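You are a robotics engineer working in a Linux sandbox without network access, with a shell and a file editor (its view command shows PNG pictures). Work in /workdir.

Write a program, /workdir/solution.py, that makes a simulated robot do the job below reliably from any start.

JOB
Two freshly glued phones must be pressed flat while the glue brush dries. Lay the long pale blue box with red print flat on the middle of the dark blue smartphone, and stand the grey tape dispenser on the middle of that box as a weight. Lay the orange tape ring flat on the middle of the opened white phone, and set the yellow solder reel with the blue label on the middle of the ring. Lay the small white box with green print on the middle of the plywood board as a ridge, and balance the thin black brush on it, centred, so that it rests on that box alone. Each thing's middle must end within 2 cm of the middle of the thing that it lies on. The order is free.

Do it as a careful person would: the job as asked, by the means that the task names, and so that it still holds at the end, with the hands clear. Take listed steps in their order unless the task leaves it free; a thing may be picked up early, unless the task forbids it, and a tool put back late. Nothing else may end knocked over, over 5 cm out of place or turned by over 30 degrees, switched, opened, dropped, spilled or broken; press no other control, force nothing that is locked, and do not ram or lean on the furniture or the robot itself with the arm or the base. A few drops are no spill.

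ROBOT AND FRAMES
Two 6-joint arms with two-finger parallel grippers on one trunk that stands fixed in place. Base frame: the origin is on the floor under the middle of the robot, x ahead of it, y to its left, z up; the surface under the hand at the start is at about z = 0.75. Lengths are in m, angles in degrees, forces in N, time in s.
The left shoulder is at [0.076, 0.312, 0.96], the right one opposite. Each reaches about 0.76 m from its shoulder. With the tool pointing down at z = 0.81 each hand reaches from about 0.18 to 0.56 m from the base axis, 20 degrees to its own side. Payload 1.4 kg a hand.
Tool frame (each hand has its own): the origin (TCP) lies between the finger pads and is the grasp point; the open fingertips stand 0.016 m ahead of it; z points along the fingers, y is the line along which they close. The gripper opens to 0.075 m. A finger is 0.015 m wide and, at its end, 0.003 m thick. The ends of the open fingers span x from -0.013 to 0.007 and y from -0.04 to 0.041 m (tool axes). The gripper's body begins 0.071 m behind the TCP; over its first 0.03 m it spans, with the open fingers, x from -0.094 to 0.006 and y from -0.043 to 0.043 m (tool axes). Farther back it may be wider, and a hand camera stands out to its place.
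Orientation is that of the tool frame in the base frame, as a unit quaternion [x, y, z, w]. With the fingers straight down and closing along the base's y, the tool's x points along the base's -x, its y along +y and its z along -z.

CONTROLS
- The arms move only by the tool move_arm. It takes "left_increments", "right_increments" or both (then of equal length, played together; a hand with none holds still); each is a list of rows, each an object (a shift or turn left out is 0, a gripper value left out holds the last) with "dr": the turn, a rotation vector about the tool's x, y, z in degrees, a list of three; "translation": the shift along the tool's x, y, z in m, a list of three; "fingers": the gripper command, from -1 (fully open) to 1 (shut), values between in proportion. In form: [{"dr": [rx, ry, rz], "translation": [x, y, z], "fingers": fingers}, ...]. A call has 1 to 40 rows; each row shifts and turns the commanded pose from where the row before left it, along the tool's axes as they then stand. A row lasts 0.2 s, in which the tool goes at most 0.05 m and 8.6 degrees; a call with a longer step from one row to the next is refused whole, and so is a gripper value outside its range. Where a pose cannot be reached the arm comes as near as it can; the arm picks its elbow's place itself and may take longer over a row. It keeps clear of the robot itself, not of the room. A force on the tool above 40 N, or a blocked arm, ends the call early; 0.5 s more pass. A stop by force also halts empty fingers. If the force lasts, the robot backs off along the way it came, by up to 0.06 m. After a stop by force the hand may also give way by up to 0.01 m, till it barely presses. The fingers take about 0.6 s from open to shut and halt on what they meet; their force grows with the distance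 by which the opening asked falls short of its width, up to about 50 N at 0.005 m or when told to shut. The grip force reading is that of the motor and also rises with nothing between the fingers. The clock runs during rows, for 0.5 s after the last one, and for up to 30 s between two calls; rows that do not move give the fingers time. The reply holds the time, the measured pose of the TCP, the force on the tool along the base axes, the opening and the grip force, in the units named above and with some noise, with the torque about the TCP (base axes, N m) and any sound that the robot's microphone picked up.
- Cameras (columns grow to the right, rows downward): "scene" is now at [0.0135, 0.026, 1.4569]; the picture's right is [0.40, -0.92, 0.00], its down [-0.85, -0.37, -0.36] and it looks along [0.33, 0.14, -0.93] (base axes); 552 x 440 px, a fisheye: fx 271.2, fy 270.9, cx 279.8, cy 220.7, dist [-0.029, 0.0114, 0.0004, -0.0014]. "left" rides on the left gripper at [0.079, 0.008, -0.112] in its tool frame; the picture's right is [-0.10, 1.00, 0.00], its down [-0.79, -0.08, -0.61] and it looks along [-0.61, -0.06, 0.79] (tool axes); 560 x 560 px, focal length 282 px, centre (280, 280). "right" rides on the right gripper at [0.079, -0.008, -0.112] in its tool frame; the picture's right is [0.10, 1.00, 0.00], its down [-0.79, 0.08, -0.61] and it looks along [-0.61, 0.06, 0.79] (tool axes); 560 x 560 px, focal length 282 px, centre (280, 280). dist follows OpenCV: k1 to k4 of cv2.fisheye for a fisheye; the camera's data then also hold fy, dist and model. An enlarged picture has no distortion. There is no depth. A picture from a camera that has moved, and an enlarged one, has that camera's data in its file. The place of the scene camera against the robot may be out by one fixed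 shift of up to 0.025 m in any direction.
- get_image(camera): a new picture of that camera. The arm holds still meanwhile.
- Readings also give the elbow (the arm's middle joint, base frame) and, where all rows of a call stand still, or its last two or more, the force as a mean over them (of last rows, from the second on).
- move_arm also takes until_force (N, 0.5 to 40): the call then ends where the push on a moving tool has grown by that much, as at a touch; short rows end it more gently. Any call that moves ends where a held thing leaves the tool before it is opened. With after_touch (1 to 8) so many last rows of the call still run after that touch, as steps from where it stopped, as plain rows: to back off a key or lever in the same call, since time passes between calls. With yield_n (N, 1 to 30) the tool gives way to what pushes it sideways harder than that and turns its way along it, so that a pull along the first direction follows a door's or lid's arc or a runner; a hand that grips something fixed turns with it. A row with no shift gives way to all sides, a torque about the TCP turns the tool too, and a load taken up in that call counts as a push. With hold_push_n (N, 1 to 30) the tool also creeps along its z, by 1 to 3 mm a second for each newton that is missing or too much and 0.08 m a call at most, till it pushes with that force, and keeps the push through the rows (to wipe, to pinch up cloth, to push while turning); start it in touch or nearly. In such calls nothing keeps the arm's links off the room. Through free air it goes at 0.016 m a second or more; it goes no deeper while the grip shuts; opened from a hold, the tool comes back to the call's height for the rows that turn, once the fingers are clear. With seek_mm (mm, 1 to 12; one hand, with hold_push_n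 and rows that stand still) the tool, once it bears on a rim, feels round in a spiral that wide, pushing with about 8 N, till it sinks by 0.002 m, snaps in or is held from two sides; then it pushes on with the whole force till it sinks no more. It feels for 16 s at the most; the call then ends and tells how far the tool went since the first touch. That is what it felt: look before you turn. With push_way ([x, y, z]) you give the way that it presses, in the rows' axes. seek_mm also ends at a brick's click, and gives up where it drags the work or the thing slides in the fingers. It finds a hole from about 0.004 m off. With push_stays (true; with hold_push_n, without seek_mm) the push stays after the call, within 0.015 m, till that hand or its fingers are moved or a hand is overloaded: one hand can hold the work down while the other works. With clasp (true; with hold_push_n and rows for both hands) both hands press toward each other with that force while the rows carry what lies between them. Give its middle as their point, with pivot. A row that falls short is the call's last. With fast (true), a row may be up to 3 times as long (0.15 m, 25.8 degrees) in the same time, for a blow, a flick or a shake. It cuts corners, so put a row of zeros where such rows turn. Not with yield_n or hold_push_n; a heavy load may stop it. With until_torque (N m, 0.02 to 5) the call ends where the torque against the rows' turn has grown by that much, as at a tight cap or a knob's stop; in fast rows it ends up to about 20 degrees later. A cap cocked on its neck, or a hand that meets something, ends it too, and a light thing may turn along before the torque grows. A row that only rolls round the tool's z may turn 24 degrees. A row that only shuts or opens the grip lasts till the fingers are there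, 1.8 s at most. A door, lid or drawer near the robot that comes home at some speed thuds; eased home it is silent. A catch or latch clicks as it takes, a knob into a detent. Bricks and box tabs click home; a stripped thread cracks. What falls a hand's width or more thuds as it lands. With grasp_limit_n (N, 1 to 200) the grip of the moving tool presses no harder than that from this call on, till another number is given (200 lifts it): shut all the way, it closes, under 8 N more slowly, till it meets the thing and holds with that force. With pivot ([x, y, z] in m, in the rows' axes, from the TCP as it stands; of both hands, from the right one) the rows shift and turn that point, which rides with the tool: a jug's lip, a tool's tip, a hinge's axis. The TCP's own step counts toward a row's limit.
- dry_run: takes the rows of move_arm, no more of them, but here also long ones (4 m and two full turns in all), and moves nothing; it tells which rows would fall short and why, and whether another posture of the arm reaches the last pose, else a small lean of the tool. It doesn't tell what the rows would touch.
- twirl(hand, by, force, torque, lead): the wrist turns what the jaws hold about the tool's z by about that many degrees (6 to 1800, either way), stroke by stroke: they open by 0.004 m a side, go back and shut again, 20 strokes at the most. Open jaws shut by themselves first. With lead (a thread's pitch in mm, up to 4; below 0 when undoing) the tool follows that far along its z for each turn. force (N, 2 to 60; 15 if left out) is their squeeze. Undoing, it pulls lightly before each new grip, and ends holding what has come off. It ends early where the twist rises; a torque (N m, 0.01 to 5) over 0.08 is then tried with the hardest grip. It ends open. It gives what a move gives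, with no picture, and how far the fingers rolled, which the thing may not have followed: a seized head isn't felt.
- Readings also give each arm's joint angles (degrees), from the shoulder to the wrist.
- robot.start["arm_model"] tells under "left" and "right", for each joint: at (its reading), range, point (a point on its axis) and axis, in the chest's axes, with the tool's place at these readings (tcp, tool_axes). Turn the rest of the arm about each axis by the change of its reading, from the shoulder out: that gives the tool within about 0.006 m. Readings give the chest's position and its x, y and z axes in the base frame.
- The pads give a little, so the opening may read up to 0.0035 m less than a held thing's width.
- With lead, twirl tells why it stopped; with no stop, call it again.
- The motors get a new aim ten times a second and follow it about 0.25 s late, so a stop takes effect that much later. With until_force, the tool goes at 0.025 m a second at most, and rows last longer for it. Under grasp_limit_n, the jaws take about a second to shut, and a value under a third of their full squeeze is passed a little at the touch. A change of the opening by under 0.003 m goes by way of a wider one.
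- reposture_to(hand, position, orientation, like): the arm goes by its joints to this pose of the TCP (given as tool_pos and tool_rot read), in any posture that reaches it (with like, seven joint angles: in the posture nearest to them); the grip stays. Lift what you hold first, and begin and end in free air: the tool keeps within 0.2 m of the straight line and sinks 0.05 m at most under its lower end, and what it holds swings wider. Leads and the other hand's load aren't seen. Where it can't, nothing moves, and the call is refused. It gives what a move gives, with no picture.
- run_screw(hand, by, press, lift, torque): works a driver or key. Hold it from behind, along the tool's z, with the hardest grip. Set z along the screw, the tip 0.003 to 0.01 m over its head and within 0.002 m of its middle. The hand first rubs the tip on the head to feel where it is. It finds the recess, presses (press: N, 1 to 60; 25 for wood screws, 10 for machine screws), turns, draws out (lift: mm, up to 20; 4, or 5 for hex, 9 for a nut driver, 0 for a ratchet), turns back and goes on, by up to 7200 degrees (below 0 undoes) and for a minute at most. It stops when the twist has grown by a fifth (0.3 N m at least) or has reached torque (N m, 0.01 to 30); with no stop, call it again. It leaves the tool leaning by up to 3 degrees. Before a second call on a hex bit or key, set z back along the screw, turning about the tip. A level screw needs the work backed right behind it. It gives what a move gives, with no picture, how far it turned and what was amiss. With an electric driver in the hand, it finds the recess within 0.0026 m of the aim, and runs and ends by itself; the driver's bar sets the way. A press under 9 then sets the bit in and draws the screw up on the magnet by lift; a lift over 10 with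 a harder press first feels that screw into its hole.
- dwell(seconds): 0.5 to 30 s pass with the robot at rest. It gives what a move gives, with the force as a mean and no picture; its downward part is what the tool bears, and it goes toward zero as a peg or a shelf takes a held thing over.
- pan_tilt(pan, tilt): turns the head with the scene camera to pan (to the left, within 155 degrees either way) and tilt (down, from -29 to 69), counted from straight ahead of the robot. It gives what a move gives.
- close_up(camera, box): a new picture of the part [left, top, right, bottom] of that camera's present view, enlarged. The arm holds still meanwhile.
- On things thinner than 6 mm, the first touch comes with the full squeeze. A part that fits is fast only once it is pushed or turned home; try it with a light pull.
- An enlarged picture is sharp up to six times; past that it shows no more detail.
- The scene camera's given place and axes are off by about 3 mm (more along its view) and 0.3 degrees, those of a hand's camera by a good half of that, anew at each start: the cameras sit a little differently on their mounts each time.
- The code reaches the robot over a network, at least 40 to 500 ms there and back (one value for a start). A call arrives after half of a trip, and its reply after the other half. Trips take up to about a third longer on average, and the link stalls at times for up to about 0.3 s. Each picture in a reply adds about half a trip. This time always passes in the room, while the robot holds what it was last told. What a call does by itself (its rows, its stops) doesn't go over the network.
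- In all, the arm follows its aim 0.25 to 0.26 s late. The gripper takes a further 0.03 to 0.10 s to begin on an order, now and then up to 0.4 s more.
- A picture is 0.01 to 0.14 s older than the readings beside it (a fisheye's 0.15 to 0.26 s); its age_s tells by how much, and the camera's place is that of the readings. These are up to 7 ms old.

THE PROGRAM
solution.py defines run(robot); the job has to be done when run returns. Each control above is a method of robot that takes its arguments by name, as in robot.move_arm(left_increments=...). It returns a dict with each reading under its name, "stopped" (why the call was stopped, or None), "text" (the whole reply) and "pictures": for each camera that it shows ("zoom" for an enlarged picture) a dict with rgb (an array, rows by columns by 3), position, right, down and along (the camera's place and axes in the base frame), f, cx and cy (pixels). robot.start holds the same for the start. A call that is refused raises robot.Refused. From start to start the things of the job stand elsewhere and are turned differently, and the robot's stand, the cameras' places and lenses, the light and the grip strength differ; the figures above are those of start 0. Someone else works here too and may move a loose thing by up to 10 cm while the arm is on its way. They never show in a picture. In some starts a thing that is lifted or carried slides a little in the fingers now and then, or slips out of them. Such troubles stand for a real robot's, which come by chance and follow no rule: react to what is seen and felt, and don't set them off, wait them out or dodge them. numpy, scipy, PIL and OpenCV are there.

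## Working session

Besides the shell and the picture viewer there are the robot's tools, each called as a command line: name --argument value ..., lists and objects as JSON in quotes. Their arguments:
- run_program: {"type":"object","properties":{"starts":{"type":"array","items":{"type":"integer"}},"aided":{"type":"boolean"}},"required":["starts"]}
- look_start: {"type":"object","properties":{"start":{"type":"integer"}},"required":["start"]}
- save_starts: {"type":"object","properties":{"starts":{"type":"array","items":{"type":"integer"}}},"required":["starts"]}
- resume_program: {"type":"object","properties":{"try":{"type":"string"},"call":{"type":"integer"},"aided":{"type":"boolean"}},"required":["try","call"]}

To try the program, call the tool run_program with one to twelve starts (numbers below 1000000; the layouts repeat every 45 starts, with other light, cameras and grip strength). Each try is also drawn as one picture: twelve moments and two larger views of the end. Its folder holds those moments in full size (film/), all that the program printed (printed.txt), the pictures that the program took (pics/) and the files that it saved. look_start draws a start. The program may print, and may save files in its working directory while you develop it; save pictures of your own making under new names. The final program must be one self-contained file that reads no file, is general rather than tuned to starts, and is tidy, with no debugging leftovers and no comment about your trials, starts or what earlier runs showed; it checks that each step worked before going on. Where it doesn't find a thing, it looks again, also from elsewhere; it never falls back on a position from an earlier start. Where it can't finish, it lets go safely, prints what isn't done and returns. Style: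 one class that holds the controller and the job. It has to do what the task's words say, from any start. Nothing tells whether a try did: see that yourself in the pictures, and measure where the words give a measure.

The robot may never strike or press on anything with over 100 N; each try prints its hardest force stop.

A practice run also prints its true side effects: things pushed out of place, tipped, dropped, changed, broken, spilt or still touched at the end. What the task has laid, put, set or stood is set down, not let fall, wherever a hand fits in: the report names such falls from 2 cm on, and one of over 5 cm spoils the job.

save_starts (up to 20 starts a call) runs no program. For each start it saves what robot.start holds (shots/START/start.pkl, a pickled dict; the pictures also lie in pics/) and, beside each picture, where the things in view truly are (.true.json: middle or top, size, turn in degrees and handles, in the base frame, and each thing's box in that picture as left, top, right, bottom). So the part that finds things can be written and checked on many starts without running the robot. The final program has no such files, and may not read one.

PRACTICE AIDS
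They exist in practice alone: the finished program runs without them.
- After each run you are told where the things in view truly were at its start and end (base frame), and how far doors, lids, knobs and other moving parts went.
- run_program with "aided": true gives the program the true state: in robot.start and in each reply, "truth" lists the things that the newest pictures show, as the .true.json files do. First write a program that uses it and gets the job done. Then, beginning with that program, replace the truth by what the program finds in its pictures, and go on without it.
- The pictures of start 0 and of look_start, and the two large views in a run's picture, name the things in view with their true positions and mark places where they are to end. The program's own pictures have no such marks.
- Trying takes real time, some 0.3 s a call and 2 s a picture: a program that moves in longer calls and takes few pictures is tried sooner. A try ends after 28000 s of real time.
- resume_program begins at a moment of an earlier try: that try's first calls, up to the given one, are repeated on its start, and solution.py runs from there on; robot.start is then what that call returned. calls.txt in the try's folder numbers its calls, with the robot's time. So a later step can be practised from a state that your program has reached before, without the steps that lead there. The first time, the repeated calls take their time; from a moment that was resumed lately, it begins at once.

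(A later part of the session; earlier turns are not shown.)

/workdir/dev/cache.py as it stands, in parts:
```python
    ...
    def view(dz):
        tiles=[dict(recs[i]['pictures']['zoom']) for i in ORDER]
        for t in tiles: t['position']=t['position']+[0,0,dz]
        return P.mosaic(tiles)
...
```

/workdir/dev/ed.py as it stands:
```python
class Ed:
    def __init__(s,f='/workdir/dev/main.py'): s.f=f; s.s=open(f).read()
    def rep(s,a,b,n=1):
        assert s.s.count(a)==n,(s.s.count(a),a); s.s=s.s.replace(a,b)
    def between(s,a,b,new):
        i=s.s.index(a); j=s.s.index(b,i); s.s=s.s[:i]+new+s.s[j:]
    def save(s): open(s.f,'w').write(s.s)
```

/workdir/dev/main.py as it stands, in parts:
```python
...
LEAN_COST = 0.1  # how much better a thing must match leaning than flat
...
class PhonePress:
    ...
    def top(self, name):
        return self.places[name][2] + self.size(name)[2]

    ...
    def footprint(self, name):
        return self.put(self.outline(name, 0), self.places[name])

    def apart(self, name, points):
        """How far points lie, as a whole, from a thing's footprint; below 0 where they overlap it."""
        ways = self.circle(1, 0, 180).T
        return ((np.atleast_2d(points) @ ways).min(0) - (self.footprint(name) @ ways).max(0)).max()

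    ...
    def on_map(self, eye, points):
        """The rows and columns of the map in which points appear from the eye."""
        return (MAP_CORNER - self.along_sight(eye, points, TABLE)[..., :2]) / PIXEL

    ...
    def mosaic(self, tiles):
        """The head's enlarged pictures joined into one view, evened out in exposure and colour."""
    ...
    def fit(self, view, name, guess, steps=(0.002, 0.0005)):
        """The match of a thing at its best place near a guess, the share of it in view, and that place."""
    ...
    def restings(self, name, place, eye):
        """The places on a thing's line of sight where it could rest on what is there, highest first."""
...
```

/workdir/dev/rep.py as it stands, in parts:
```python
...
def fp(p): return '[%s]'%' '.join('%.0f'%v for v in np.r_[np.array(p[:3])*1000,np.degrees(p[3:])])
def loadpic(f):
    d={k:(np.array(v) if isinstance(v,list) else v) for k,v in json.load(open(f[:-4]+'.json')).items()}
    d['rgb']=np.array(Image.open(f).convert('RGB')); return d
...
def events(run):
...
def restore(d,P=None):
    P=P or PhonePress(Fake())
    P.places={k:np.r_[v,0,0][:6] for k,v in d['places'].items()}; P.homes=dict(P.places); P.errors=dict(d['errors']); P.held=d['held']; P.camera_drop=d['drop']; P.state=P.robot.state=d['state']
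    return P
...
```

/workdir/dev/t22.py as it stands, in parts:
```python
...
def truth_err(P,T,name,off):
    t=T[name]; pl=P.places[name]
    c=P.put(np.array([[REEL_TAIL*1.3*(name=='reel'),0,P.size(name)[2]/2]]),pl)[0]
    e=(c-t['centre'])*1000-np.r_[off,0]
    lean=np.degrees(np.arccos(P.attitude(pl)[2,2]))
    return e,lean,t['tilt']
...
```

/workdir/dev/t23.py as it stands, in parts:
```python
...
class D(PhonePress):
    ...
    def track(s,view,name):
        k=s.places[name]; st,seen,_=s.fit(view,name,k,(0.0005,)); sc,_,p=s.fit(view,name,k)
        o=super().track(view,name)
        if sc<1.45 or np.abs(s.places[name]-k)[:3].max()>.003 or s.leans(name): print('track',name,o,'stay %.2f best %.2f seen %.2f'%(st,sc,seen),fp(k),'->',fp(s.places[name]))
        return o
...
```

View /tmp/c.png

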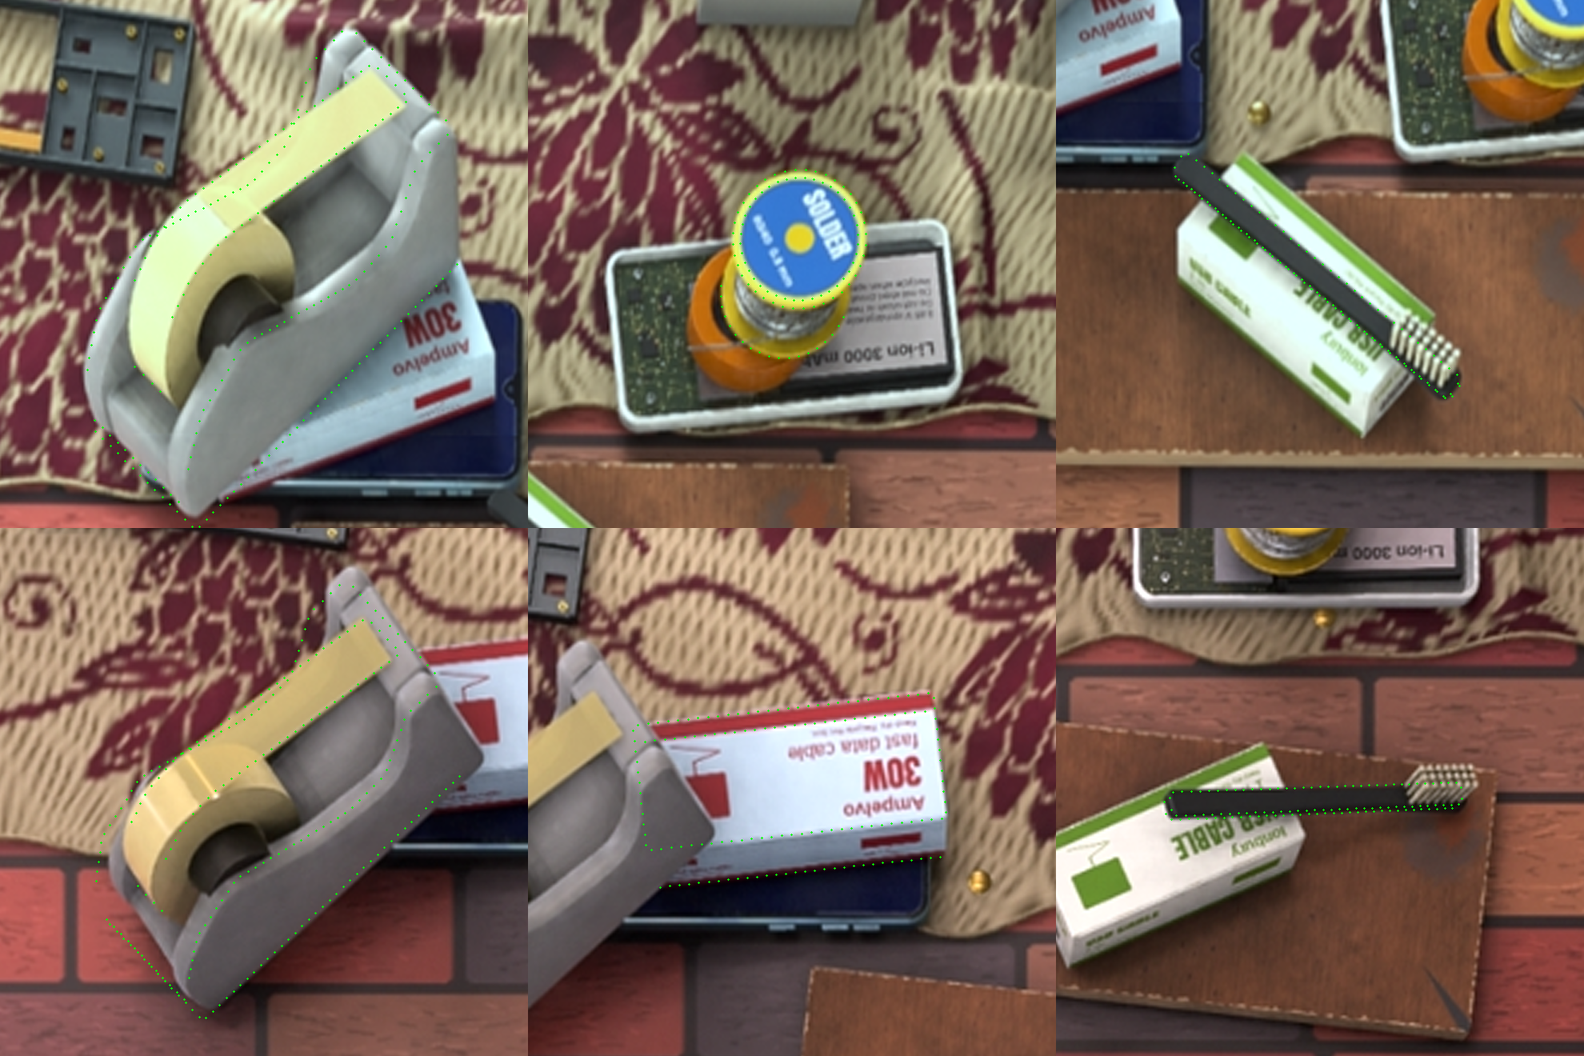

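```bash
cd /workdir/dev; python3 - <<'E'
from ed import Ed
e=Ed()
e.rep('''        over = [other for other, place in self.places.items()
                if place[2] > self.places[name][2] + 0.002 and self.apart(name, self.footprint(other)) < 0.001]
''','''        over = [other for other, place in self.places.items() if place[2] > self.places[name][2] + 0.002
                and self.top(other) > self.top(name) and self.apart(name, self.footprint(other)) < 0.001]
''')
e.rep('''        mean, spread = top, np.diag(np.square([0.005, 0.005, 0.008, 0.12, 0.2, 0.2]))
''','''        mean, spread = top, np.diag(np.square([0.005, 0.005, 0.008, 0.12, 0.2, 0.2 * (name != "brush")]))
''')
e.rep('''        return self.fit(view, name, places[best[0]], (0.0005,))
''','''        place = places[best[0]]
        if np.hypot(*place[4:]) < LEAST_LEAN:
            place = min(self.restings(name, place, view["eye"]), key=lambda flat: abs(flat[2] - place[2]))
        return self.fit(view, name, place, (0.0005,))
''')
e.rep('''LEAN_COST = 0.1  # how much better a thing must match leaning than flat
''','''LEAST_LEAN, LEAN_COST = np.radians(4.5), 0.06  # a lean counts beyond this, and must better a match by that
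''')
e.rep("np.arcsin(zy)","np.arcsin(zy.clip(-1, 1))")
e.save()
E
sed -i 's/P.attitude(pl)\[2,2\]))/min(1,P.attitude(pl)[2,2])))/' t22.py
cat > t24.py <<'E'
# collect head views of the dispenser (cropped) with its fitted place, for refining its model
from rep import *
out=[]
for run in sorted(glob.glob('/workdir/runs/02[02358]_*'))[int(sys.argv[1])::2]:
    run=os.path.basename(run); ev=[d for d in events(run) if d['tag']=='survey' and len(d['files'])==6]
    if len(ev)<2: continue
    picks=[ev[1],ev[-1]]
    if run.startswith(('028','023')):
        ns=[int(l.split()[0]) for l in open('/workdir/runs/'+run+'/dbg.txt') if ' LIES dispenser' in l]; picks=[d for d in ev if d['n'] in ns]
    for d in picks:
        if 'dispenser' not in d['places'] or 'dispenser' not in d['truth']: continue
        P=restore(d); v=P.mosaic([loadpic(f) for f in d['files']]); P.table_view=v
        if run.startswith(('028','023')): P.track(v,'dispenser')
        sc,seen,pl=P.fit(v,'dispenser',P.places['dispenser']); T=d['truth']
        off=np.median([(P.places[k][:2]-T[k]['centre'][:2]) for k in ('board','white phone','white box') if k in P.places and k in T],0)
        c=P.on_map(v['eye'],pl[:3]+[0,0,.036]).astype(int); o=(c-130).clip(0); sl=np.s_[o[0]:o[0]+260,o[1]:o[1]+260]
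        out.append(dict(run=run,n=d['n'],place=pl,score=sc,eye=v['eye'],o=o,rgb=v['rgb'][sl].astype(np.float16),glare=v['glare'][sl].copy(),truth=T['dispenser'],off=off))
        print(run,d['n'],'%.2f'%sc,fp(pl),T['dispenser']['centre'],T['dispenser']['yaw'],T['dispenser']['tilt'],(off*1000).round(),flush=True)
pickle.dump(out,open('/workdir/cache_disp%s.pkl'%sys.argv[1],'wb'))
E
export OMP_NUM_THREADS=1 OPENBLAS_NUM_THREADS=1; (python3 t24.py 0 > /tmp/o0 2>&1 & python3 t24.py 1 > /tmp/o1 2>&1; wait); sort /tmp/o0 /tmp/o1
```

```text
020_start151 312 1.43 [505 150 783 -88 0 0] [0.503, 0.158, 0.819] 90.0 0 [ 3. -9.]
020_start151 43 1.56 [478 437 750 2 0 0] [0.473, 0.444, 0.791] 180.0 4 [ 3. -9.]
020_start152 234 1.44 [570 153 783 -80 0 0] [0.556, 0.167, 0.819] 100.0 0 [ 12. -15.]
020_start152 50 1.57 [471 424 750 1 0 0] [0.457, 0.436, 0.786] -180.0 0 [ 12. -15.]
020_start155 224 1.44 [493 60 783 -80 0 0] [0.504, 0.067, 0.819] 100.0 0 [-10.  -6.]
020_start155 44 1.66 [445 278 750 0 0 0] [0.457, 0.285, 0.786] -180.0 0 [-11.  -6.]
020_start158 218 1.44 [513 75 783 -90 0 0] [0.51, 0.069, 0.819] 90.0 0 [2. 6.]
020_start158 45 1.63 [512 224 750 0 0 0] [0.509, 0.218, 0.786] -180.0 0 [1. 7.]
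020_start160 352 1.47 [612 84 783 -60 0 0] [0.613, 0.07, 0.819] 120.0 0 [-1. 13.]
020_start160 43 1.59 [505 342 750 0 0 0] [0.505, 0.325, 0.786] -180.0 0 [-1. 13.]
020_start163 217 1.47 [510 76 783 -90 0 0] [0.51, 0.074, 0.819] 90.0 0 [-0.  1.]
020_start163 47 1.63 [482 359 750 2 0 0] [0.478, 0.352, 0.792] -180.0 4 [-0.  1.]
020_start173 312 1.50 [608 72 783 -48 0 0] [0.615, 0.072, 0.819] 131.0 0 [-6. -1.]
020_start173 59 1.58 [555 296 750 1 0 0] [0.562, 0.296, 0.788] -179.0 2 [-6. -2.]
020_start180 267 1.50 [576 128 783 -72 0 0] [0.559, 0.122, 0.819] 109.0 0 [14.  5.]
020_start180 36 1.59 [442 416 750 0 0 0] [0.426, 0.404, 0.786] -180.0 0 [15.  5.]
022_start216 232 1.46 [552 62 783 -72 0 0] [0.557, 0.067, 0.819] 108.0 0 [-6. -6.]
022_start216 54 1.61 [553 225 750 1 0 0] [0.562, 0.229, 0.786] -180.0 0 [-6. -6.]
022_start227 244 1.41 [570 69 783 -59 0 0] [0.557, 0.07, 0.819] 120.0 0 [12. -2.]
022_start227 56 1.63 [413 314 750 0 0 0] [0.4, 0.314, 0.786] -180.0 0 [12. -1.]
022_start228 238 1.45 [551 175 783 -80 0 0] [0.556, 0.165, 0.819] 100.0 0 [-5. 10.]
022_start228 50 1.59 [446 382 750 1 0 0] [0.453, 0.371, 0.786] -180.0 0 [-5. 10.]
022_start230 276 1.45 [564 108 783 -79 0 0] [0.553, 0.116, 0.819] 101.0 0 [ 11. -10.]
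022_start230 53 1.58 [428 403 750 0 0 0] [0.418, 0.408, 0.786] -180.0 0 [ 10. -10.]
022_start234 268 1.41 [580 118 783 -69 0 0] [0.561, 0.116, 0.819] 111.0 0 [18.  2.]
022_start234 51 1.57 [556 256 750 1 0 0] [0.539, 0.253, 0.786] -180.0 0 [16.  2.]
022_start235 226 1.45 [547 115 783 -80 0 0] [0.555, 0.117, 0.819] 100.0 0 [-9. -3.]
022_start235 50 1.64 [460 310 750 1 0 0] [0.471, 0.311, 0.786] -180.0 0 [-9. -3.]
022_start236 226 1.49 [519 184 783 -91 0 0] [0.511, 0.171, 0.819] 90.0 0 [ 7. 11.]
022_start236 46 1.55 [413 468 750 -0 0 0] [0.405, 0.452, 0.786] -180.0 0 [ 7. 10.]
022_start239 234 1.44 [504 103 783 -91 0 0] [0.509, 0.113, 0.819] 89.0 0 [ -6. -11.]
022_start239 49 1.63 [351 312 750 0 0 0] [0.354, 0.321, 0.786] -180.0 0 [ -6. -10.]
022_start240 228 1.46 [510 175 783 -90 0 0] [0.508, 0.167, 0.819] 90.0 0 [2. 9.]
022_start240 54 1.60 [466 307 750 0 0 0] [0.465, 0.298, 0.786] -180.0 0 [2. 9.]
022_start243 224 1.40 [562 75 783 -59 0 0] [0.554, 0.067, 0.819] 121.0 0 [8. 7.]
022_start243 60 1.57 [466 315 750 0 0 0] [0.459, 0.304, 0.786] -180.0 0 [8. 7.]
023_start244 400 1.56 [413 310 750 331 0 0] [0.415, 0.297, 0.786] 151.0 0 [-5. 11.]
023_start244 436 1.49 [499 135 783 -89 0 0] [0.503, 0.123, 0.819] 91.0 0 [-5. 11.]
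023_start246 349 1.44 [488 292 750 330 0 0] [0.494, 0.285, 0.786] 148.0 0 [-5.  8.]
023_start246 383 1.43 [552 130 783 -80 0 0] [0.559, 0.122, 0.819] 99.0 0 [-5.  8.]
023_start252 320 0.39 [499 168 783 -65 0 0] [0.504, 0.19, 0.817] 126.0 26 [-10.  -7.]
023_start252 363 1.56 [493 116 783 -90 0 0] [0.502, 0.121, 0.819] 90.0 0 [-10.  -7.]
025_start276 258 1.41 [513 74 783 -90 0 0] [0.503, 0.067, 0.819] 90.0 0 [10.  7.]
025_start276 62 1.62 [415 355 750 0 0 0] [0.405, 0.348, 0.786] -180.0 0 [10.  7.]
025_start283 230 1.45 [514 79 783 -89 0 0] [0.512, 0.069, 0.819] 91.0 0 [3. 9.]
025_start283 47 1.59 [415 302 750 0 0 0] [0.416, 0.292, 0.787] 180.0 2 [3. 9.]
025_start300 261 1.43 [559 155 783 -80 0 0] [0.563, 0.167, 0.819] 100.0 0 [ -5. -12.]
025_start300 49 1.51 [442 441 750 0 0 0] [0.447, 0.451, 0.786] 180.0 0 [ -6. -12.]
025_start302 224 1.46 [527 63 783 -81 0 0] [0.508, 0.063, 0.819] 98.0 0 [17. -3.]
025_start302 54 1.59 [464 291 750 0 0 0] [0.448, 0.29, 0.786] -180.0 0 [19. -3.]
025_start304 252 1.45 [493 76 783 -90 0 0] [0.507, 0.07, 0.819] 89.0 0 [-14.   7.]
025_start304 57 1.68 [436 286 750 0 0 0] [0.451, 0.281, 0.786] -180.0 0 [-13.   7.]
025_start305 253 1.45 [507 142 783 -91 0 0] [0.502, 0.16, 0.819] 89.0 0 [  2. -20.]
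025_start305 57 1.59 [486 351 750 1 0 0] [0.483, 0.368, 0.786] 180.0 0 [  2. -22.]
028_start18 473 1.44 [517 122 782 -32 9 -8] [0.527, 0.127, 0.808] 146.0 18 [-6.  1.]
028_start29 668 1.49 [532 194 773 -49 17 -3] [0.514, 0.205, 0.805] 134.0 14 [14. -4.]
028_start32 583 1.46 [496 112 783 -72 0 0] [0.497, 0.106, 0.819] 108.0 0 [-4.  7.]
028_start32 612 1.45 [498 111 783 -76 0 0] [0.5, 0.105, 0.819] 105.0 0 [-4.  7.]
028_start40 641 1.46 [613 87 783 -45 0 0] [0.607, 0.086, 0.819] 135.0 0 [7. 0.]
028_start6 626 1.52 [465 152 774 -57 18 2] [0.464, 0.153, 0.805] 124.0 16 [-6.  6.]
028_start6 705 1.53 [462 117 768 -85 1 16] [0.463, 0.113, 0.794] 94.0 15 [-4.  8.]
028_start7 553 1.62 [506 205 756 -5 1 -8] [0.518, 0.215, 0.792] 174.0 10 [-11.  -5.]
028_start7 622 1.08 [538 167 783 23 0 0] [0.56, 0.176, 0.806] -158.0 21 [-11.  -6.]
```

```bash
cd /workdir; ls; ls dev; wc -l dev/main.py dev/main_v7.py; cat dev/build.sh; ls runs | tail -20
```

```text
__pycache__
cache
cache2
cache_disp0.pkl
cache_disp1.pkl
dev
pics
runs
shots
solution.py
start0
base.py
build.sh
c2.py
cache.py
cal.pkl
col.py
data.py
dbg.py
e30.py
ed.py
kin.py
m.png
m2.png
main.py
main_v1.py
main_v2.py
main_v3.py
main_v4.py
main_v5.py
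main_v6.py
main_v7.py
meas.py
mkviews.py
mock.py
mont.py
ov.py
p1.py
reg.py
reg2.py
rep.py
t1.py
t10.py
t11.py
t12.py
t13.py
t14.py
t2.py
t20.py
t21.py
t22.py
t23.py
t24.py
t3.py
t4.py
t5.py
t6.py
t6b.py
t7.py
t8.py
t9.py
tab.py
tab2.py
x_edge.py
x_lost.py
x_pull.py
x_ring.py
x_slip.py
  1174 dev/main.py
  1106 dev/main_v7.py
  2280 total
#!/bin/bash
cd /workdir
if [ "$1" = final ]; then cp dev/main.py solution.py; else
python3 - "$@" <<'PY'
import sys
s=open('dev/main.py').read(); s=s[:s.rindex('def run(robot):')]+open('dev/dbg.py').read()
for f in sys.argv[1:]: s+='\n'+open(f).read()
open('solution.py','w').write(s)
PY
fi
python3 -m py_compile solution.py && echo built
025_start304
025_start305
026_start311
026_start312
026_start313
026_start314
026_start352
026_start354
027_start401
027_start412
027_start423
027_start434
027_start445
027_start456
028_start18
028_start29
028_start32
028_start40
028_start6
028_start7
```

```bash
cd /workdir; sed -n 1,420p dev/main.py
```

```text
"""Weigh down two freshly glued phones and balance the glue brush on a ridge.

The head camera maps the table top from above and finds the things on it by their shape and
colours. The arms' own readings are off by degrees, so each hand learns its true pose by matching
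its camera's picture with that map. The things are then carried one by one, and the table is
looked over again after each, until every thing lies on the middle of the one it belongs on.

A hand's pose is [x, y, z, heading, tilt, bank]: the fingers close across the heading, and point toward
it by the tilt and to its left by the bank. A thing's place is the like, for the middle of its underside.
"""
import itertools

import cv2
import numpy as np
from scipy.optimize import least_squares
from scipy.spatial.transform import Rotation

# What goes on what, in the preferred order.
JOB = {"ring": "white phone", "reel": "ring", "white box": "board", "brush": "white box",
       "blue box": "smartphone", "dispenser": "blue box"}

# The map shows the table's plane at 1 mm a pixel, with x upward and y to the left.
TABLE = 0.75
MAP_CORNER = np.array([0.92, 0.64])
MAP_SHAPE = (800, 1260)
PIXEL = 0.001
TILES_X, TILES_Y = ((0.22, 0.5), (0.5, 0.86)), ((-0.19, 0.19), (-0.52, -0.19), (0.19, 0.56))
MEAN_COLOUR = np.array([138, 100, 90], np.float32)
# Matching a hand's picture with the map: coarseness, half a patch and its reach in pixels, tolerance.
STAGES = ((2, 12, 26, 0.002), (1, 16, 14, 0.001), (1, 14, 4, 0.0006))

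# Ranges of brightness, of (R - G) / (R + G + B), of (G - B) / (R + G + B) and, if it matters, of grain.
COLOURS = {
    "white": ((135, 999), (-0.06, 0.04), (-0.06, 0.045)),
    "pale blue": ((135, 999), (-0.11, 0.04), (-0.07, 0.045)),
    "pale": ((95, 999), (-0.06, 0.055), (-0.06, 0.085)),
    "grey": ((45, 235), (-0.04, 0.055), (-0.04, 0.035)),
    "black": ((24, 108), (-0.035, 0.048), (-0.035, 0.022), (-1, 0.13)),
    "bristles": ((45, 999), (-0.015, 0.07), (0.012, 0.1), (0.18, 9)),
    "red": ((0, 190), (0.17, 1), (-0.09, 0.06)),
    "green": ((50, 215), (-1, -0.02), (0.085, 1)),
    "navy": ((15, 150), (-0.15, 0.03), (-1, -0.04)),
    "blue": ((55, 235), (-1, -0.015), (-1, -0.035)),
    "yellow": ((45, 230), (-0.02, 0.15), (0.11, 1)),
    "orange": ((30, 210), (0.17, 0.5), (0.125, 1)),
    "amber": ((70, 235), (0.055, 0.5), (0.055, 1)),
    "cream": ((135, 999), (-0.05, 0.075), (0.02, 0.17)),
    "brown": ((55, 140), (0.12, 0.23), (0.05, 0.12)),
}
BURNT_OUT = 228  # glare leaves no colour beyond this, so it counts for any glossy one

# Sizes in mm, in the thing's own axes (x along it, z up from its underside).
# paint: (colour, share of the region that shows it, region); a region is a block
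#   (x0, x1, y0, y1, z0, z1) or a band round the axis (r0, r1, z0, z1).
# lines: further sharp edges, as (x, y, z) corners; circles: the like, as (r, z).
# walls: the height of its upright sides, where that is not its whole height.
THINGS = {
    "dispenser": dict(
        size=(150, 58, 72), walls=0,
        paint=[("glossy cream", 0.8, (-48, -12, -6, 6, 67, 71)), ("glossy cream", 0.85, (10, 60, -6, 6, 58, 63)),
               ("grey", 0.8, (68, 73, 13, 25, 52, 53)), ("grey", 0.8, (68, 73, -25, -13, 52, 53)),
               ("grey", 0.55, (-70, 60, -26, 26, 5, 25))],
        lines=[[(-72, 27 * s, 24), (-60, 27 * s, 42), (-35, 27 * s, 52), (20, 27 * s, 33), (40, 27 * s, 34),
                (56, 27 * s, 53), (74, 27 * s, 53)] for s in (-1, 1)]
        + [[(-53, 9.5 * s, 62), (-40, 9.5 * s, 70), (-24, 9.5 * s, 72), (70, 9.5 * s, 55)] for s in (-1, 1)]
        + [[(x, -y, z), (x, y, z)] for x, y, z in ((-76, 25, 10), (-62, 9, 37), (70, 9, 55), (75, 25, 53))]),
    "reel": dict(
        size=(52, 52, 26), round=True, circles=[(23, 26)],
        paint=[("glossy blue", 0.65, (8, 21, 26, 26)), ("yellow", 0.7, (24, 25, 26, 26)),
               ("white", 0.75, (-16, -8, -12, 12, 26, 26))]),
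    "blue box": dict(
        size=(120, 50, 24), lines=[[(-58, -18, 24), (58, -18, 24)]],
        paint=[("pale blue", 0.75, (-57, -2, -14, 23, 24, 24)), ("pale blue", 0.95, (2, 22, -14, 23, 24, 24)),
               ("red", 0.9, (29, 46, 0, 12, 24, 24)), ("red", 0.6, (-50, -31, 1, 10, 24, 24))]),
    "white box": dict(
        size=(100, 40, 30), lines=[[(-48, -15, 30), (48, -15, 30)]],
        paint=[("white", 0.7, (-47, -2, -12, 18, 30, 30)), ("white", 0.95, (2, 18, -12, 18, 30, 30)),
               ("green", 0.9, (24, 38, 0, 9, 30, 30)), ("green", 0.7, (-45, 45, -19, -16, 30, 30))]),
    "smartphone": dict(
        size=(158, 76, 9), walls=7,
        paint=[("navy", 0.9, (-73, 0, -32, 32, 9, 9)), ("navy", 0.9, (0, 73, -32, 32, 9, 9))]),
    "white phone": dict(
        size=(142, 72, 7),
        paint=[("grey", 0.85, (-56, 0, -20, 20, 6, 6)), ("grey", 0.85, (18, 36, -20, 20, 6, 6)),
               ("amber", 0.5, (10, 15, -22, 4, 6, 6)), ("not amber", 0.85, (42, 65, -28, 28, 5, 5)),
               ("pale", 0.8, (-62, 62, 34.5, 35.5, 6, 6)), ("pale", 0.8, (-62, 62, -35.5, -34.5, 6, 6))]),
    "board": dict(
        size=(266, 108, 9),
        paint=[("brown", 0.85, (-126, -30, -48, 48, 9, 9)), ("brown", 0.85, (30, 126, -48, 48, 9, 9))]),
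    "ring": dict(
        size=(52, 52, 12), round=True, circles=[(17.5, 12)],
        paint=[("amber", 0.85, (19, 25, 12, 12)), ("orange", 0.35, (26, 26, 2, 9)),
               ("orange", 0.3, (17.5, 17.5, 2, 9))]),
    "brush": dict(
        size=(140, 8.5, 16), walls=4,
        paint=[("black", 0.85, (-22, 20, -1.5, 1.5, 4, 4)), ("black", 0.9, (20, 66, -1.5, 1.5, 4, 4)),
               ("bristles", 0.8, (-65, -38, -3, 3, 13, 16)),
               ("not black", 0.7, (-30, 70, 9, 13, 3, 3)), ("not black", 0.7, (-30, 70, -13, -9, 3, 3))]),
}
# Matches (colours + 1.5 edges) at which a thing is still there, newly found, and beyond doubt.
STILL_THERE, FOUND, CERTAIN = 1.05, 1.3, 1.45

# How things are gripped, in mm, degrees and N. width: what lies between the fingers; tips: heights of
# the fingertips over the underside, best first; shifts: distances from the middle, along the thing;
# rim: the distance from the middle, across it; tilt, bank: the most; cost: of choosing this grip.
# A ring too far for the usual grip is pinched by its wall; one farther still is first hooked nearer.
USUAL = dict(shifts=(0,), rim=0, squeeze=20, tilt=45, bank=0, weight=0, cost=0)
GRIPS = (
    dict(USUAL, name="ring", width=52, opening=72, tips=(3,)),
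    dict(USUAL, name="ring", width=10, opening=28, tips=(0,), rim=20, bank=33, cost=0.6),
    dict(USUAL, name="ring", width=0, opening=0, tips=(9,), rim=9, bank=57, cost=4),
    dict(USUAL, name="reel", width=52, opening=72, tips=(3,), squeeze=25, weight=1),
    dict(USUAL, name="white box", width=40, opening=60, tips=(6, 12), shifts=(0, -18, 18), tilt=40),
    dict(USUAL, name="white box", width=40, opening=49, tips=(6, 12), shifts=(0, -18, 18, -34, 34), tilt=40, cost=1),
    dict(USUAL, name="brush", width=8, opening=30, tips=(0,), shifts=(0, 15, 30), tilt=40),
    dict(USUAL, name="blue box", width=50, opening=70, tips=(5, 11), shifts=(0, -20, 20)),
    dict(USUAL, name="blue box", width=50, opening=59, tips=(5, 11), shifts=(0, -20, 20, -42, 42), cost=1),
    dict(USUAL, name="dispenser", width=58, opening=75, tips=(13, 18), squeeze=200, weight=6),
)
# How much it matters that a thing lies along its support.
ALONG = {"brush": 3, "blue box": 0.6, "dispenser": 1}
# The miss, in mm, beyond which a thing is worth placing again.
NEAR = {"ring": 9, "reel": 8, "white box": 9, "brush": 12, "blue box": 9, "dispenser": 13}
OVERHANG = 0.015  # how far beyond its support's edge a thing's middle may seem to lie
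LEAST_LEAN, LEAN_COST = np.radians(4.5), 0.06  # a lean counts beyond this, and must better a match by that
REEL_TAIL = 0.01  # the reel's loose wire end shifts its middle off its axis
BRUSH_SHIFT = 0.008  # toward its handle where it lies across the ridge, since its head is the heavy end

# The arms: where they swivel, and their links from the shoulder to the fingers.
ARM_BASES = {"left": np.array([0.06, 0.3, 0.96]), "right": np.array([0.06, -0.3, 0.96])}
SHOULDER_OUT, UPPER_ARM, FOREARM, ELBOW_OFFSET, WRIST_LINK = 0.02, 0.264, 0.2522, np.radians(13.76), 0.074
WRIST_TO_TCP = np.array([0.044, 0, 0.1663])
DOWN = np.diag([-1.0, 1.0, -1.0])
SAG = 0.002  # how far a stretched arm sinks, and draws in, for each newton that it bears
PARKED = {"left": np.array([0.22, 0.48, 1.0, 0.5, 0, 0]), "right": np.array([0.24, -0.36, 1.0, -0.2, 0, 0])}
SEARCH_POSES = ((0.38, 0.9), (0.38, 0.1), (0.38, -0.6), (0.52, -0.45), (0.52, 0.15))  # distance, heading (left arm)
RIGHTMOST = -0.49  # for a wrist; a wall stands at the table's right end
BODY_NORMAL, BODY_OFFSET = np.array([0.82, 0, 0.57]), 0.64  # a plane that keeps a hand's camera off the robot's base

# The gripper in its own axes. A finger's sections, as (z, front x, back x, thickness).
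FINGER = ((0.016, 0.007, -0.008, 0.003), (0.0, 0.009, -0.014, 0.008), (-0.02, 0.011, -0.027, 0.015),
          (-0.04, 0.013, -0.041, 0.024), (-0.062, 0.015, -0.056, 0.034))
FINGERTIP = np.array([0.003, 0, 0.016])
CAMERA, CAMERA_LEAN = np.array([0.079, 0, -0.112]), np.radians(37.5)
WIDEST = 0.075
RAIL_ROW = 372  # a hand's picture shows only the gripper from this row on


class PhonePress:
    """The controller and the job."""

    def __init__(self, robot):
        self.robot = robot
        self.state = robot.start
        self.places = {}
        self.homes = {}
        self.doubted = {name: [] for name in THINGS}
        self.errors = {hand: np.zeros(6) for hand in ARM_BASES}
        self.registered_at = {}
        self.working = None
        self.tried = []
        self.held = None
        self.tile_boxes = []
        self.camera_drop = 0.0
        self.table_view = None
        self.tries = dict.fromkeys(JOB, 0)
        self.placings = dict.fromkeys(JOB, 0)
        self.searches = 0

    # ------------------------------------------------------------------ geometry

    @staticmethod
    def turn(yaw):
        return Rotation.from_euler("z", yaw).as_matrix()

    @staticmethod
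    def attitude(poses):
        """The axes of a place or a pose, or of many."""
        angles = poses[..., [3, 5, 4]].reshape(-1, 3) * (1, 1, -1)
        return Rotation.from_euler("ZXY", angles).as_matrix().reshape(*poses.shape[:-1], 3, 3)

    @staticmethod
    def as_pose(spots, attitudes):
        (_, xy, _), (_, yy, _), (zx, zy, zz) = np.moveaxis(attitudes, (-2, -1), (0, 1))
        return np.concatenate([spots, np.stack([np.arctan2(-xy, yy), np.arctan2(zx, zz), np.arcsin(zy.clip(-1, 1))], -1)], -1)

    def compose(self, outer, inner):
        """Poses that are given in the frames of others, in the base frame."""
        axes = self.attitude(outer)
        return self.as_pose(outer[..., :3] + (axes @ inner[..., :3, None])[..., 0], axes @ self.attitude(inner))

    def inverse(self, pose):
        return self.as_pose(-pose[:3] @ self.attitude(pose), self.attitude(pose).T)

    def put(self, points, places):
        """Points of a thing's own frame in the base frame, for one place of it or for many."""
        return points @ self.attitude(places).swapaxes(-1, -2) + places[..., None, :3]

    @staticmethod
    def way(heading):
        return np.stack([np.cos(heading), np.sin(heading)], -1)

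    @staticmethod
    def wrap(angle):
        return (angle + np.pi) % (2 * np.pi) - np.pi

    @staticmethod
    def size(name):
        return np.array(THINGS[name]["size"]) / 1000

    def top(self, name):
        return self.places[name][2] + self.size(name)[2]

    def leans(self, name):
        return self.places[name][4:].any()

    @staticmethod
    def circle(radius, z, count=40):
        angles = np.linspace(0, 2 * np.pi, count + 1)
        return np.c_[radius * np.cos(angles), radius * np.sin(angles), np.full(count + 1, z)]

    def outline(self, name, z):
        """The closed outline of a thing's footprint, at a height of its own frame."""
        a, b = self.size(name)[:2] / 2
        if THINGS[name].get("round"):
            return self.circle(a, z)
        return np.array([(a, b, z), (-a, b, z), (-a, -b, z), (a, -b, z), (a, b, z)])

    def hull(self, name, grown):
        """Points that enclose a thing where it is, with a margin."""
        if THINGS[name].get("walls") == 0:
            upper = np.concatenate(THINGS[name]["lines"]) / 1000 + (0, 0, 0.005)
        else:
            upper = self.outline(name, self.size(name)[2])
        points = np.r_[self.outline(name, 0), upper][:, None] + self.circle(grown, 0, 8)
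        return self.put(points.reshape(-1, 3), self.places[name])

    def underside(self, name):
        """Points on a thing's underside, along 16 rays from its middle."""
        ends = self.circle(1, 0, 16)[:-1]
        if not THINGS[name].get("round"):
            ends /= np.abs(ends).max(1, keepdims=True)
        return (ends[:, None] * np.linspace(0, 0.5, 10)[:, None] * self.size(name)).reshape(-1, 3)

    def footprint(self, name):
        return self.put(self.outline(name, 0), self.places[name])

    def apart(self, name, points):
        """How far points lie, as a whole, from a thing's footprint; below 0 where they overlap it."""
        ways = self.circle(1, 0, 180).T
        return ((np.atleast_2d(points) @ ways).min(0) - (self.footprint(name) @ ways).max(0)).max()

    def load(self, name):
        """The things that lie over this one or lean on it, highest first."""
        over = [other for other, place in self.places.items() if place[2] > self.places[name][2] + 0.002
                and self.top(other) > self.top(name) and self.apart(name, self.footprint(other)) < 0.001]
        return sorted(over, key=self.top, reverse=True)

    def carrier(self, place):
        """The thing on which something in this place lies, or None."""
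        return next((name for name in self.places
                     if abs(self.top(name) - place[2]) < 0.002 and self.apart(name, place[:3]) < OVERHANG), None)

    # ------------------------------------------------------------------ pictures

    @staticmethod
    def camera_axes(picture):
        return np.array([picture["right"], picture["down"], picture["along"]])

    def project(self, picture, points):
        x, y, z = self.camera_axes(picture) @ (np.asarray(points) - picture["position"]).T
        if "dist" in picture:
            off = np.hypot(x, y) + 1e-9
            angle = np.arctan2(off, z)
            z = off / (angle * np.polyval([*picture["dist"][::-1], 1], angle ** 2))
        return np.c_[picture["cx"] + picture["f"] * x / z, picture["cy"] + picture["f"] * y / z]

    def sights(self, picture, pixels):
        """The unit lines of sight through pixels of a picture without distortion."""
        rays = np.c_[pixels - (picture["cx"], picture["cy"]), np.full(len(pixels), picture["f"])]
        return rays @ self.camera_axes(picture) / np.linalg.norm(rays, axis=1, keepdims=True)

    @staticmethod
    def along_sight(eye, points, z):
        """Where the lines of sight through the points meet a height."""
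        return eye + (points - eye) * (eye[2] - z) / np.maximum(eye[2] - points[..., 2:3], 0.002)

    def on_map(self, eye, points):
        """The rows and columns of the map in which points appear from the eye."""
        return (MAP_CORNER - self.along_sight(eye, points, TABLE)[..., :2]) / PIXEL

    @staticmethod
    def fill(image, columns_rows, value):
        cv2.fillConvexPoly(image, cv2.convexHull(np.round(columns_rows).astype(np.int32, order="C")), value)

    @staticmethod
    def lens(picture):
        return np.array([[picture["f"], 0, picture["cx"] - 0.5], [0, picture["f"], picture["cy"] - 0.5], [0, 0, 1]])

    def flatten(self, picture):
        """A picture laid on the table's plane, and the part of the map that it shows."""
        plane = np.array([[0, -PIXEL, MAP_CORNER[0]], [-PIXEL, 0, MAP_CORNER[1]], [0, 0, TABLE]])
        plane[:, 2] -= picture["position"]
        warp = self.lens(picture) @ self.camera_axes(picture) @ plane
        free = picture.get("free", np.ones(picture["rgb"].shape[:2], np.uint8))
        rgb, shown = (cv2.warpPerspective(image, warp, MAP_SHAPE[::-1], flags=cv2.INTER_LINEAR | cv2.WARP_INVERSE_MAP)
                      for image in (picture["rgb"], free))
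        rows, columns = np.ogrid[:MAP_SHAPE[0], :MAP_SHAPE[1]]
        ahead = warp[2, 0] * columns + warp[2, 1] * rows + warp[2, 2] > 0
        return rgb.astype(np.float32), (cv2.erode(shown, np.ones((5, 5), np.uint8)) > 0) & ahead

    def mosaic(self, tiles):
        """The head's enlarged pictures joined into one view, evened out in exposure and colour."""
        tiles = [dict(tile, position=np.subtract(tile["position"], (0, 0, self.camera_drop))) for tile in tiles]
        rgb, shown = self.flatten(tiles[0])
        glare = rgb.min(2) > BURNT_OUT
        for tile in tiles[1:]:
            part, new = self.flatten(tile)
            glare[new & ~shown] = part[new & ~shown].min(1) > BURNT_OUT
            rgb[new & ~shown] = part[new & ~shown] * rgb[new & shown].mean(0) / part[new & shown].mean(0)
            shown |= new
        rgb *= MEAN_COLOUR / rgb[100:600, 170:1090].mean((0, 1))
        return self.make_view(rgb, shown, glare, tiles[0]["position"])

    @staticmethod
    def make_view(rgb, shown, glare, eye):
        """What the finders work on: colour coordinates, grain and the direction of edges."""
        red, green, blue = cv2.split(rgb)
        total = red + green + blue + 10
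        smooth = cv2.GaussianBlur(np.log(rgb + 25), (0, 0), 0.8)
        down, right = (cv2.Sobel(smooth, cv2.CV_32F, *way, scale=1 / 8) for way in ((0, 1), (1, 0)))
        dd, rr, dr = ((a * b) @ np.ones(3, np.float32) for a, b in ((down, down), (right, right), (down, right)))
        scale = np.sqrt(dd + rr + 1e-6) * (np.sqrt(dd + rr) + 0.15)
        level = np.log(total + 35)
        grain = np.sqrt(np.abs(cv2.blur(level ** 2, (4, 4)) - cv2.blur(level, (4, 4)) ** 2))
        return dict(rgb=rgb, shown=shown, glare=glare, eye=eye, edges=((dd - rr) / scale, 2 * dr / scale),
                    tones=(total / 3, (red - green) / total, (green - blue) / total, grain), colours={})

    def colour(self, view, name):
        """How well each pixel of a view fits a colour, from 0 to 1."""
        if name.startswith("not "):
            return 1 - self.colour(view, name.removeprefix("not "))
        if name.startswith("glossy "):
            return np.maximum(self.colour(view, name.removeprefix("glossy ")), view["glare"])
        if name not in view["colours"]:
            fits = [np.minimum(tone - low, high - tone) / soft + 0.5
                    for tone, (low, high), soft in zip(view["tones"], COLOURS[name], (24, 0.025, 0.025, 0.08))]
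            view["colours"][name] = np.minimum.reduce(fits).clip(0, 1) * view["shown"]
        return view["colours"][name]

    def bare(self, shown, eye, names):
        """The part of what is shown that the named things leave free, seen from the eye."""
        free = shown.astype(np.float32)
        for name in names:
            self.fill(free, self.on_map(eye, self.hull(name, 0.005))[:, ::-1], 0)
        return free

    # ------------------------------------------------------------------ finding things

    @staticmethod
    def region_points(region):
        """Points spread evenly through a region of THINGS."""
        spread = np.random.default_rng(0).random((120, 3))
        if len(region) == 6:
            return (region[::2] + spread * np.subtract(region[1::2], region[::2])) / 1000
        radius, z = (region[::2] + spread[:, :2] * np.subtract(region[1::2], region[::2])).T
        angle = np.linspace(0, 2 * np.pi, len(spread), endpoint=False)
        return np.c_[radius * np.cos(angle), radius * np.sin(angle), z] / 1000

    def edge_points(self, name, place, eye):
        """Points on those edges of a thing that face the eye, and the edges' directions."""
        thing = THINGS[name]
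        lines = [np.array(line) / 1000 for line in thing.get("lines", [])]
        lines += [self.circle(r / 1000, z / 1000) for r, z in thing.get("circles", [])]
        walls = thing.get("walls", thing["size"][2]) / 1000
        if walls:
            lines.append(self.outline(name, walls))
        own_eye = (eye - place[:3]) @ self.attitude(place)
        foot = self.outline(name, 0)
        lines += [np.array([a, b]) for a, b in zip(foot, foot[1:]) if np.cross(b - a, own_eye - a)[2] < 0]
        points, ways = [], []
        for line in lines:
            for a, b in zip(line, line[1:]):
                count = max(1, round(np.linalg.norm(b - a) / 0.004))
                points += [a + (b - a) * (i + 0.5) / count for i in range(count)]
                ways += [(b - a) / np.linalg.norm(b - a)] * count
        return np.array(points), np.array(ways)

    def sample(self, view, images, points, places):
        """The images' values at a thing's points (columns), for many places of it (rows)."""
        spots = np.ascontiguousarray(self.on_map(view["eye"], self.put(points, places))[..., ::-1], np.float32)
        return [cv2.remap(image, spots, None, cv2.INTER_LINEAR) for image in images]

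    def match(self, view, name, places, free):
        """How well a thing's colours and edges are seen at places near each other, and how much of it."""
        paints = []
        for colour, share, region in THINGS[name]["paint"]:
            fits, seen = self.sample(view, (self.colour(view, colour), free), self.region_points(region), places)
            doubt = 0.1 * seen.shape[1] * (1 - seen.mean(1)) + 1e-6
            paints.append(((fits * seen).sum(1) / share + 0.7 * doubt) / (seen.sum(1) + doubt))
        paints = np.minimum(paints, 1)
        middle = places.mean(0)
        points, ways = self.edge_points(name, middle, view["eye"])
        start, end = (self.on_map(view["eye"], self.put(p, middle)) for p in (points, points + 0.001 * ways))
        angle = 2 * np.arctan2(*(end - start).T[::-1])
        first, second, seen = self.sample(view, (*view["edges"], free), points, places)
        edges = -((first * np.cos(angle) + second * np.sin(angle)) * seen).sum(1) / (seen.sum(1) + 5)
        return (paints.min(0) + paints.mean(0)) / 2 + 1.5 * edges, seen.mean(1)

    def unhidden(self, view, name, place):
        """The part of a view in which no higher thing hides this one."""
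        level = place[2] + max(0.002, self.size(name)[2] - 0.006)
        return self.bare(view["shown"], view["eye"], [n for n in self.places if n != name and self.top(n) > level])

    def fit(self, view, name, guess, steps=(0.002, 0.0005)):
        """The match of a thing at its best place near a guess, the share of it in view, and that place."""
        free = self.unhidden(view, name, guess)
        grid = np.mgrid[-4:5, -4:5, 0:1, -3:4, 0:1, 0:1].reshape(6, -1).T
        lever = 0.01 if THINGS[name].get("round") else 0.4 * self.size(name)[0]
        for step in steps:
```

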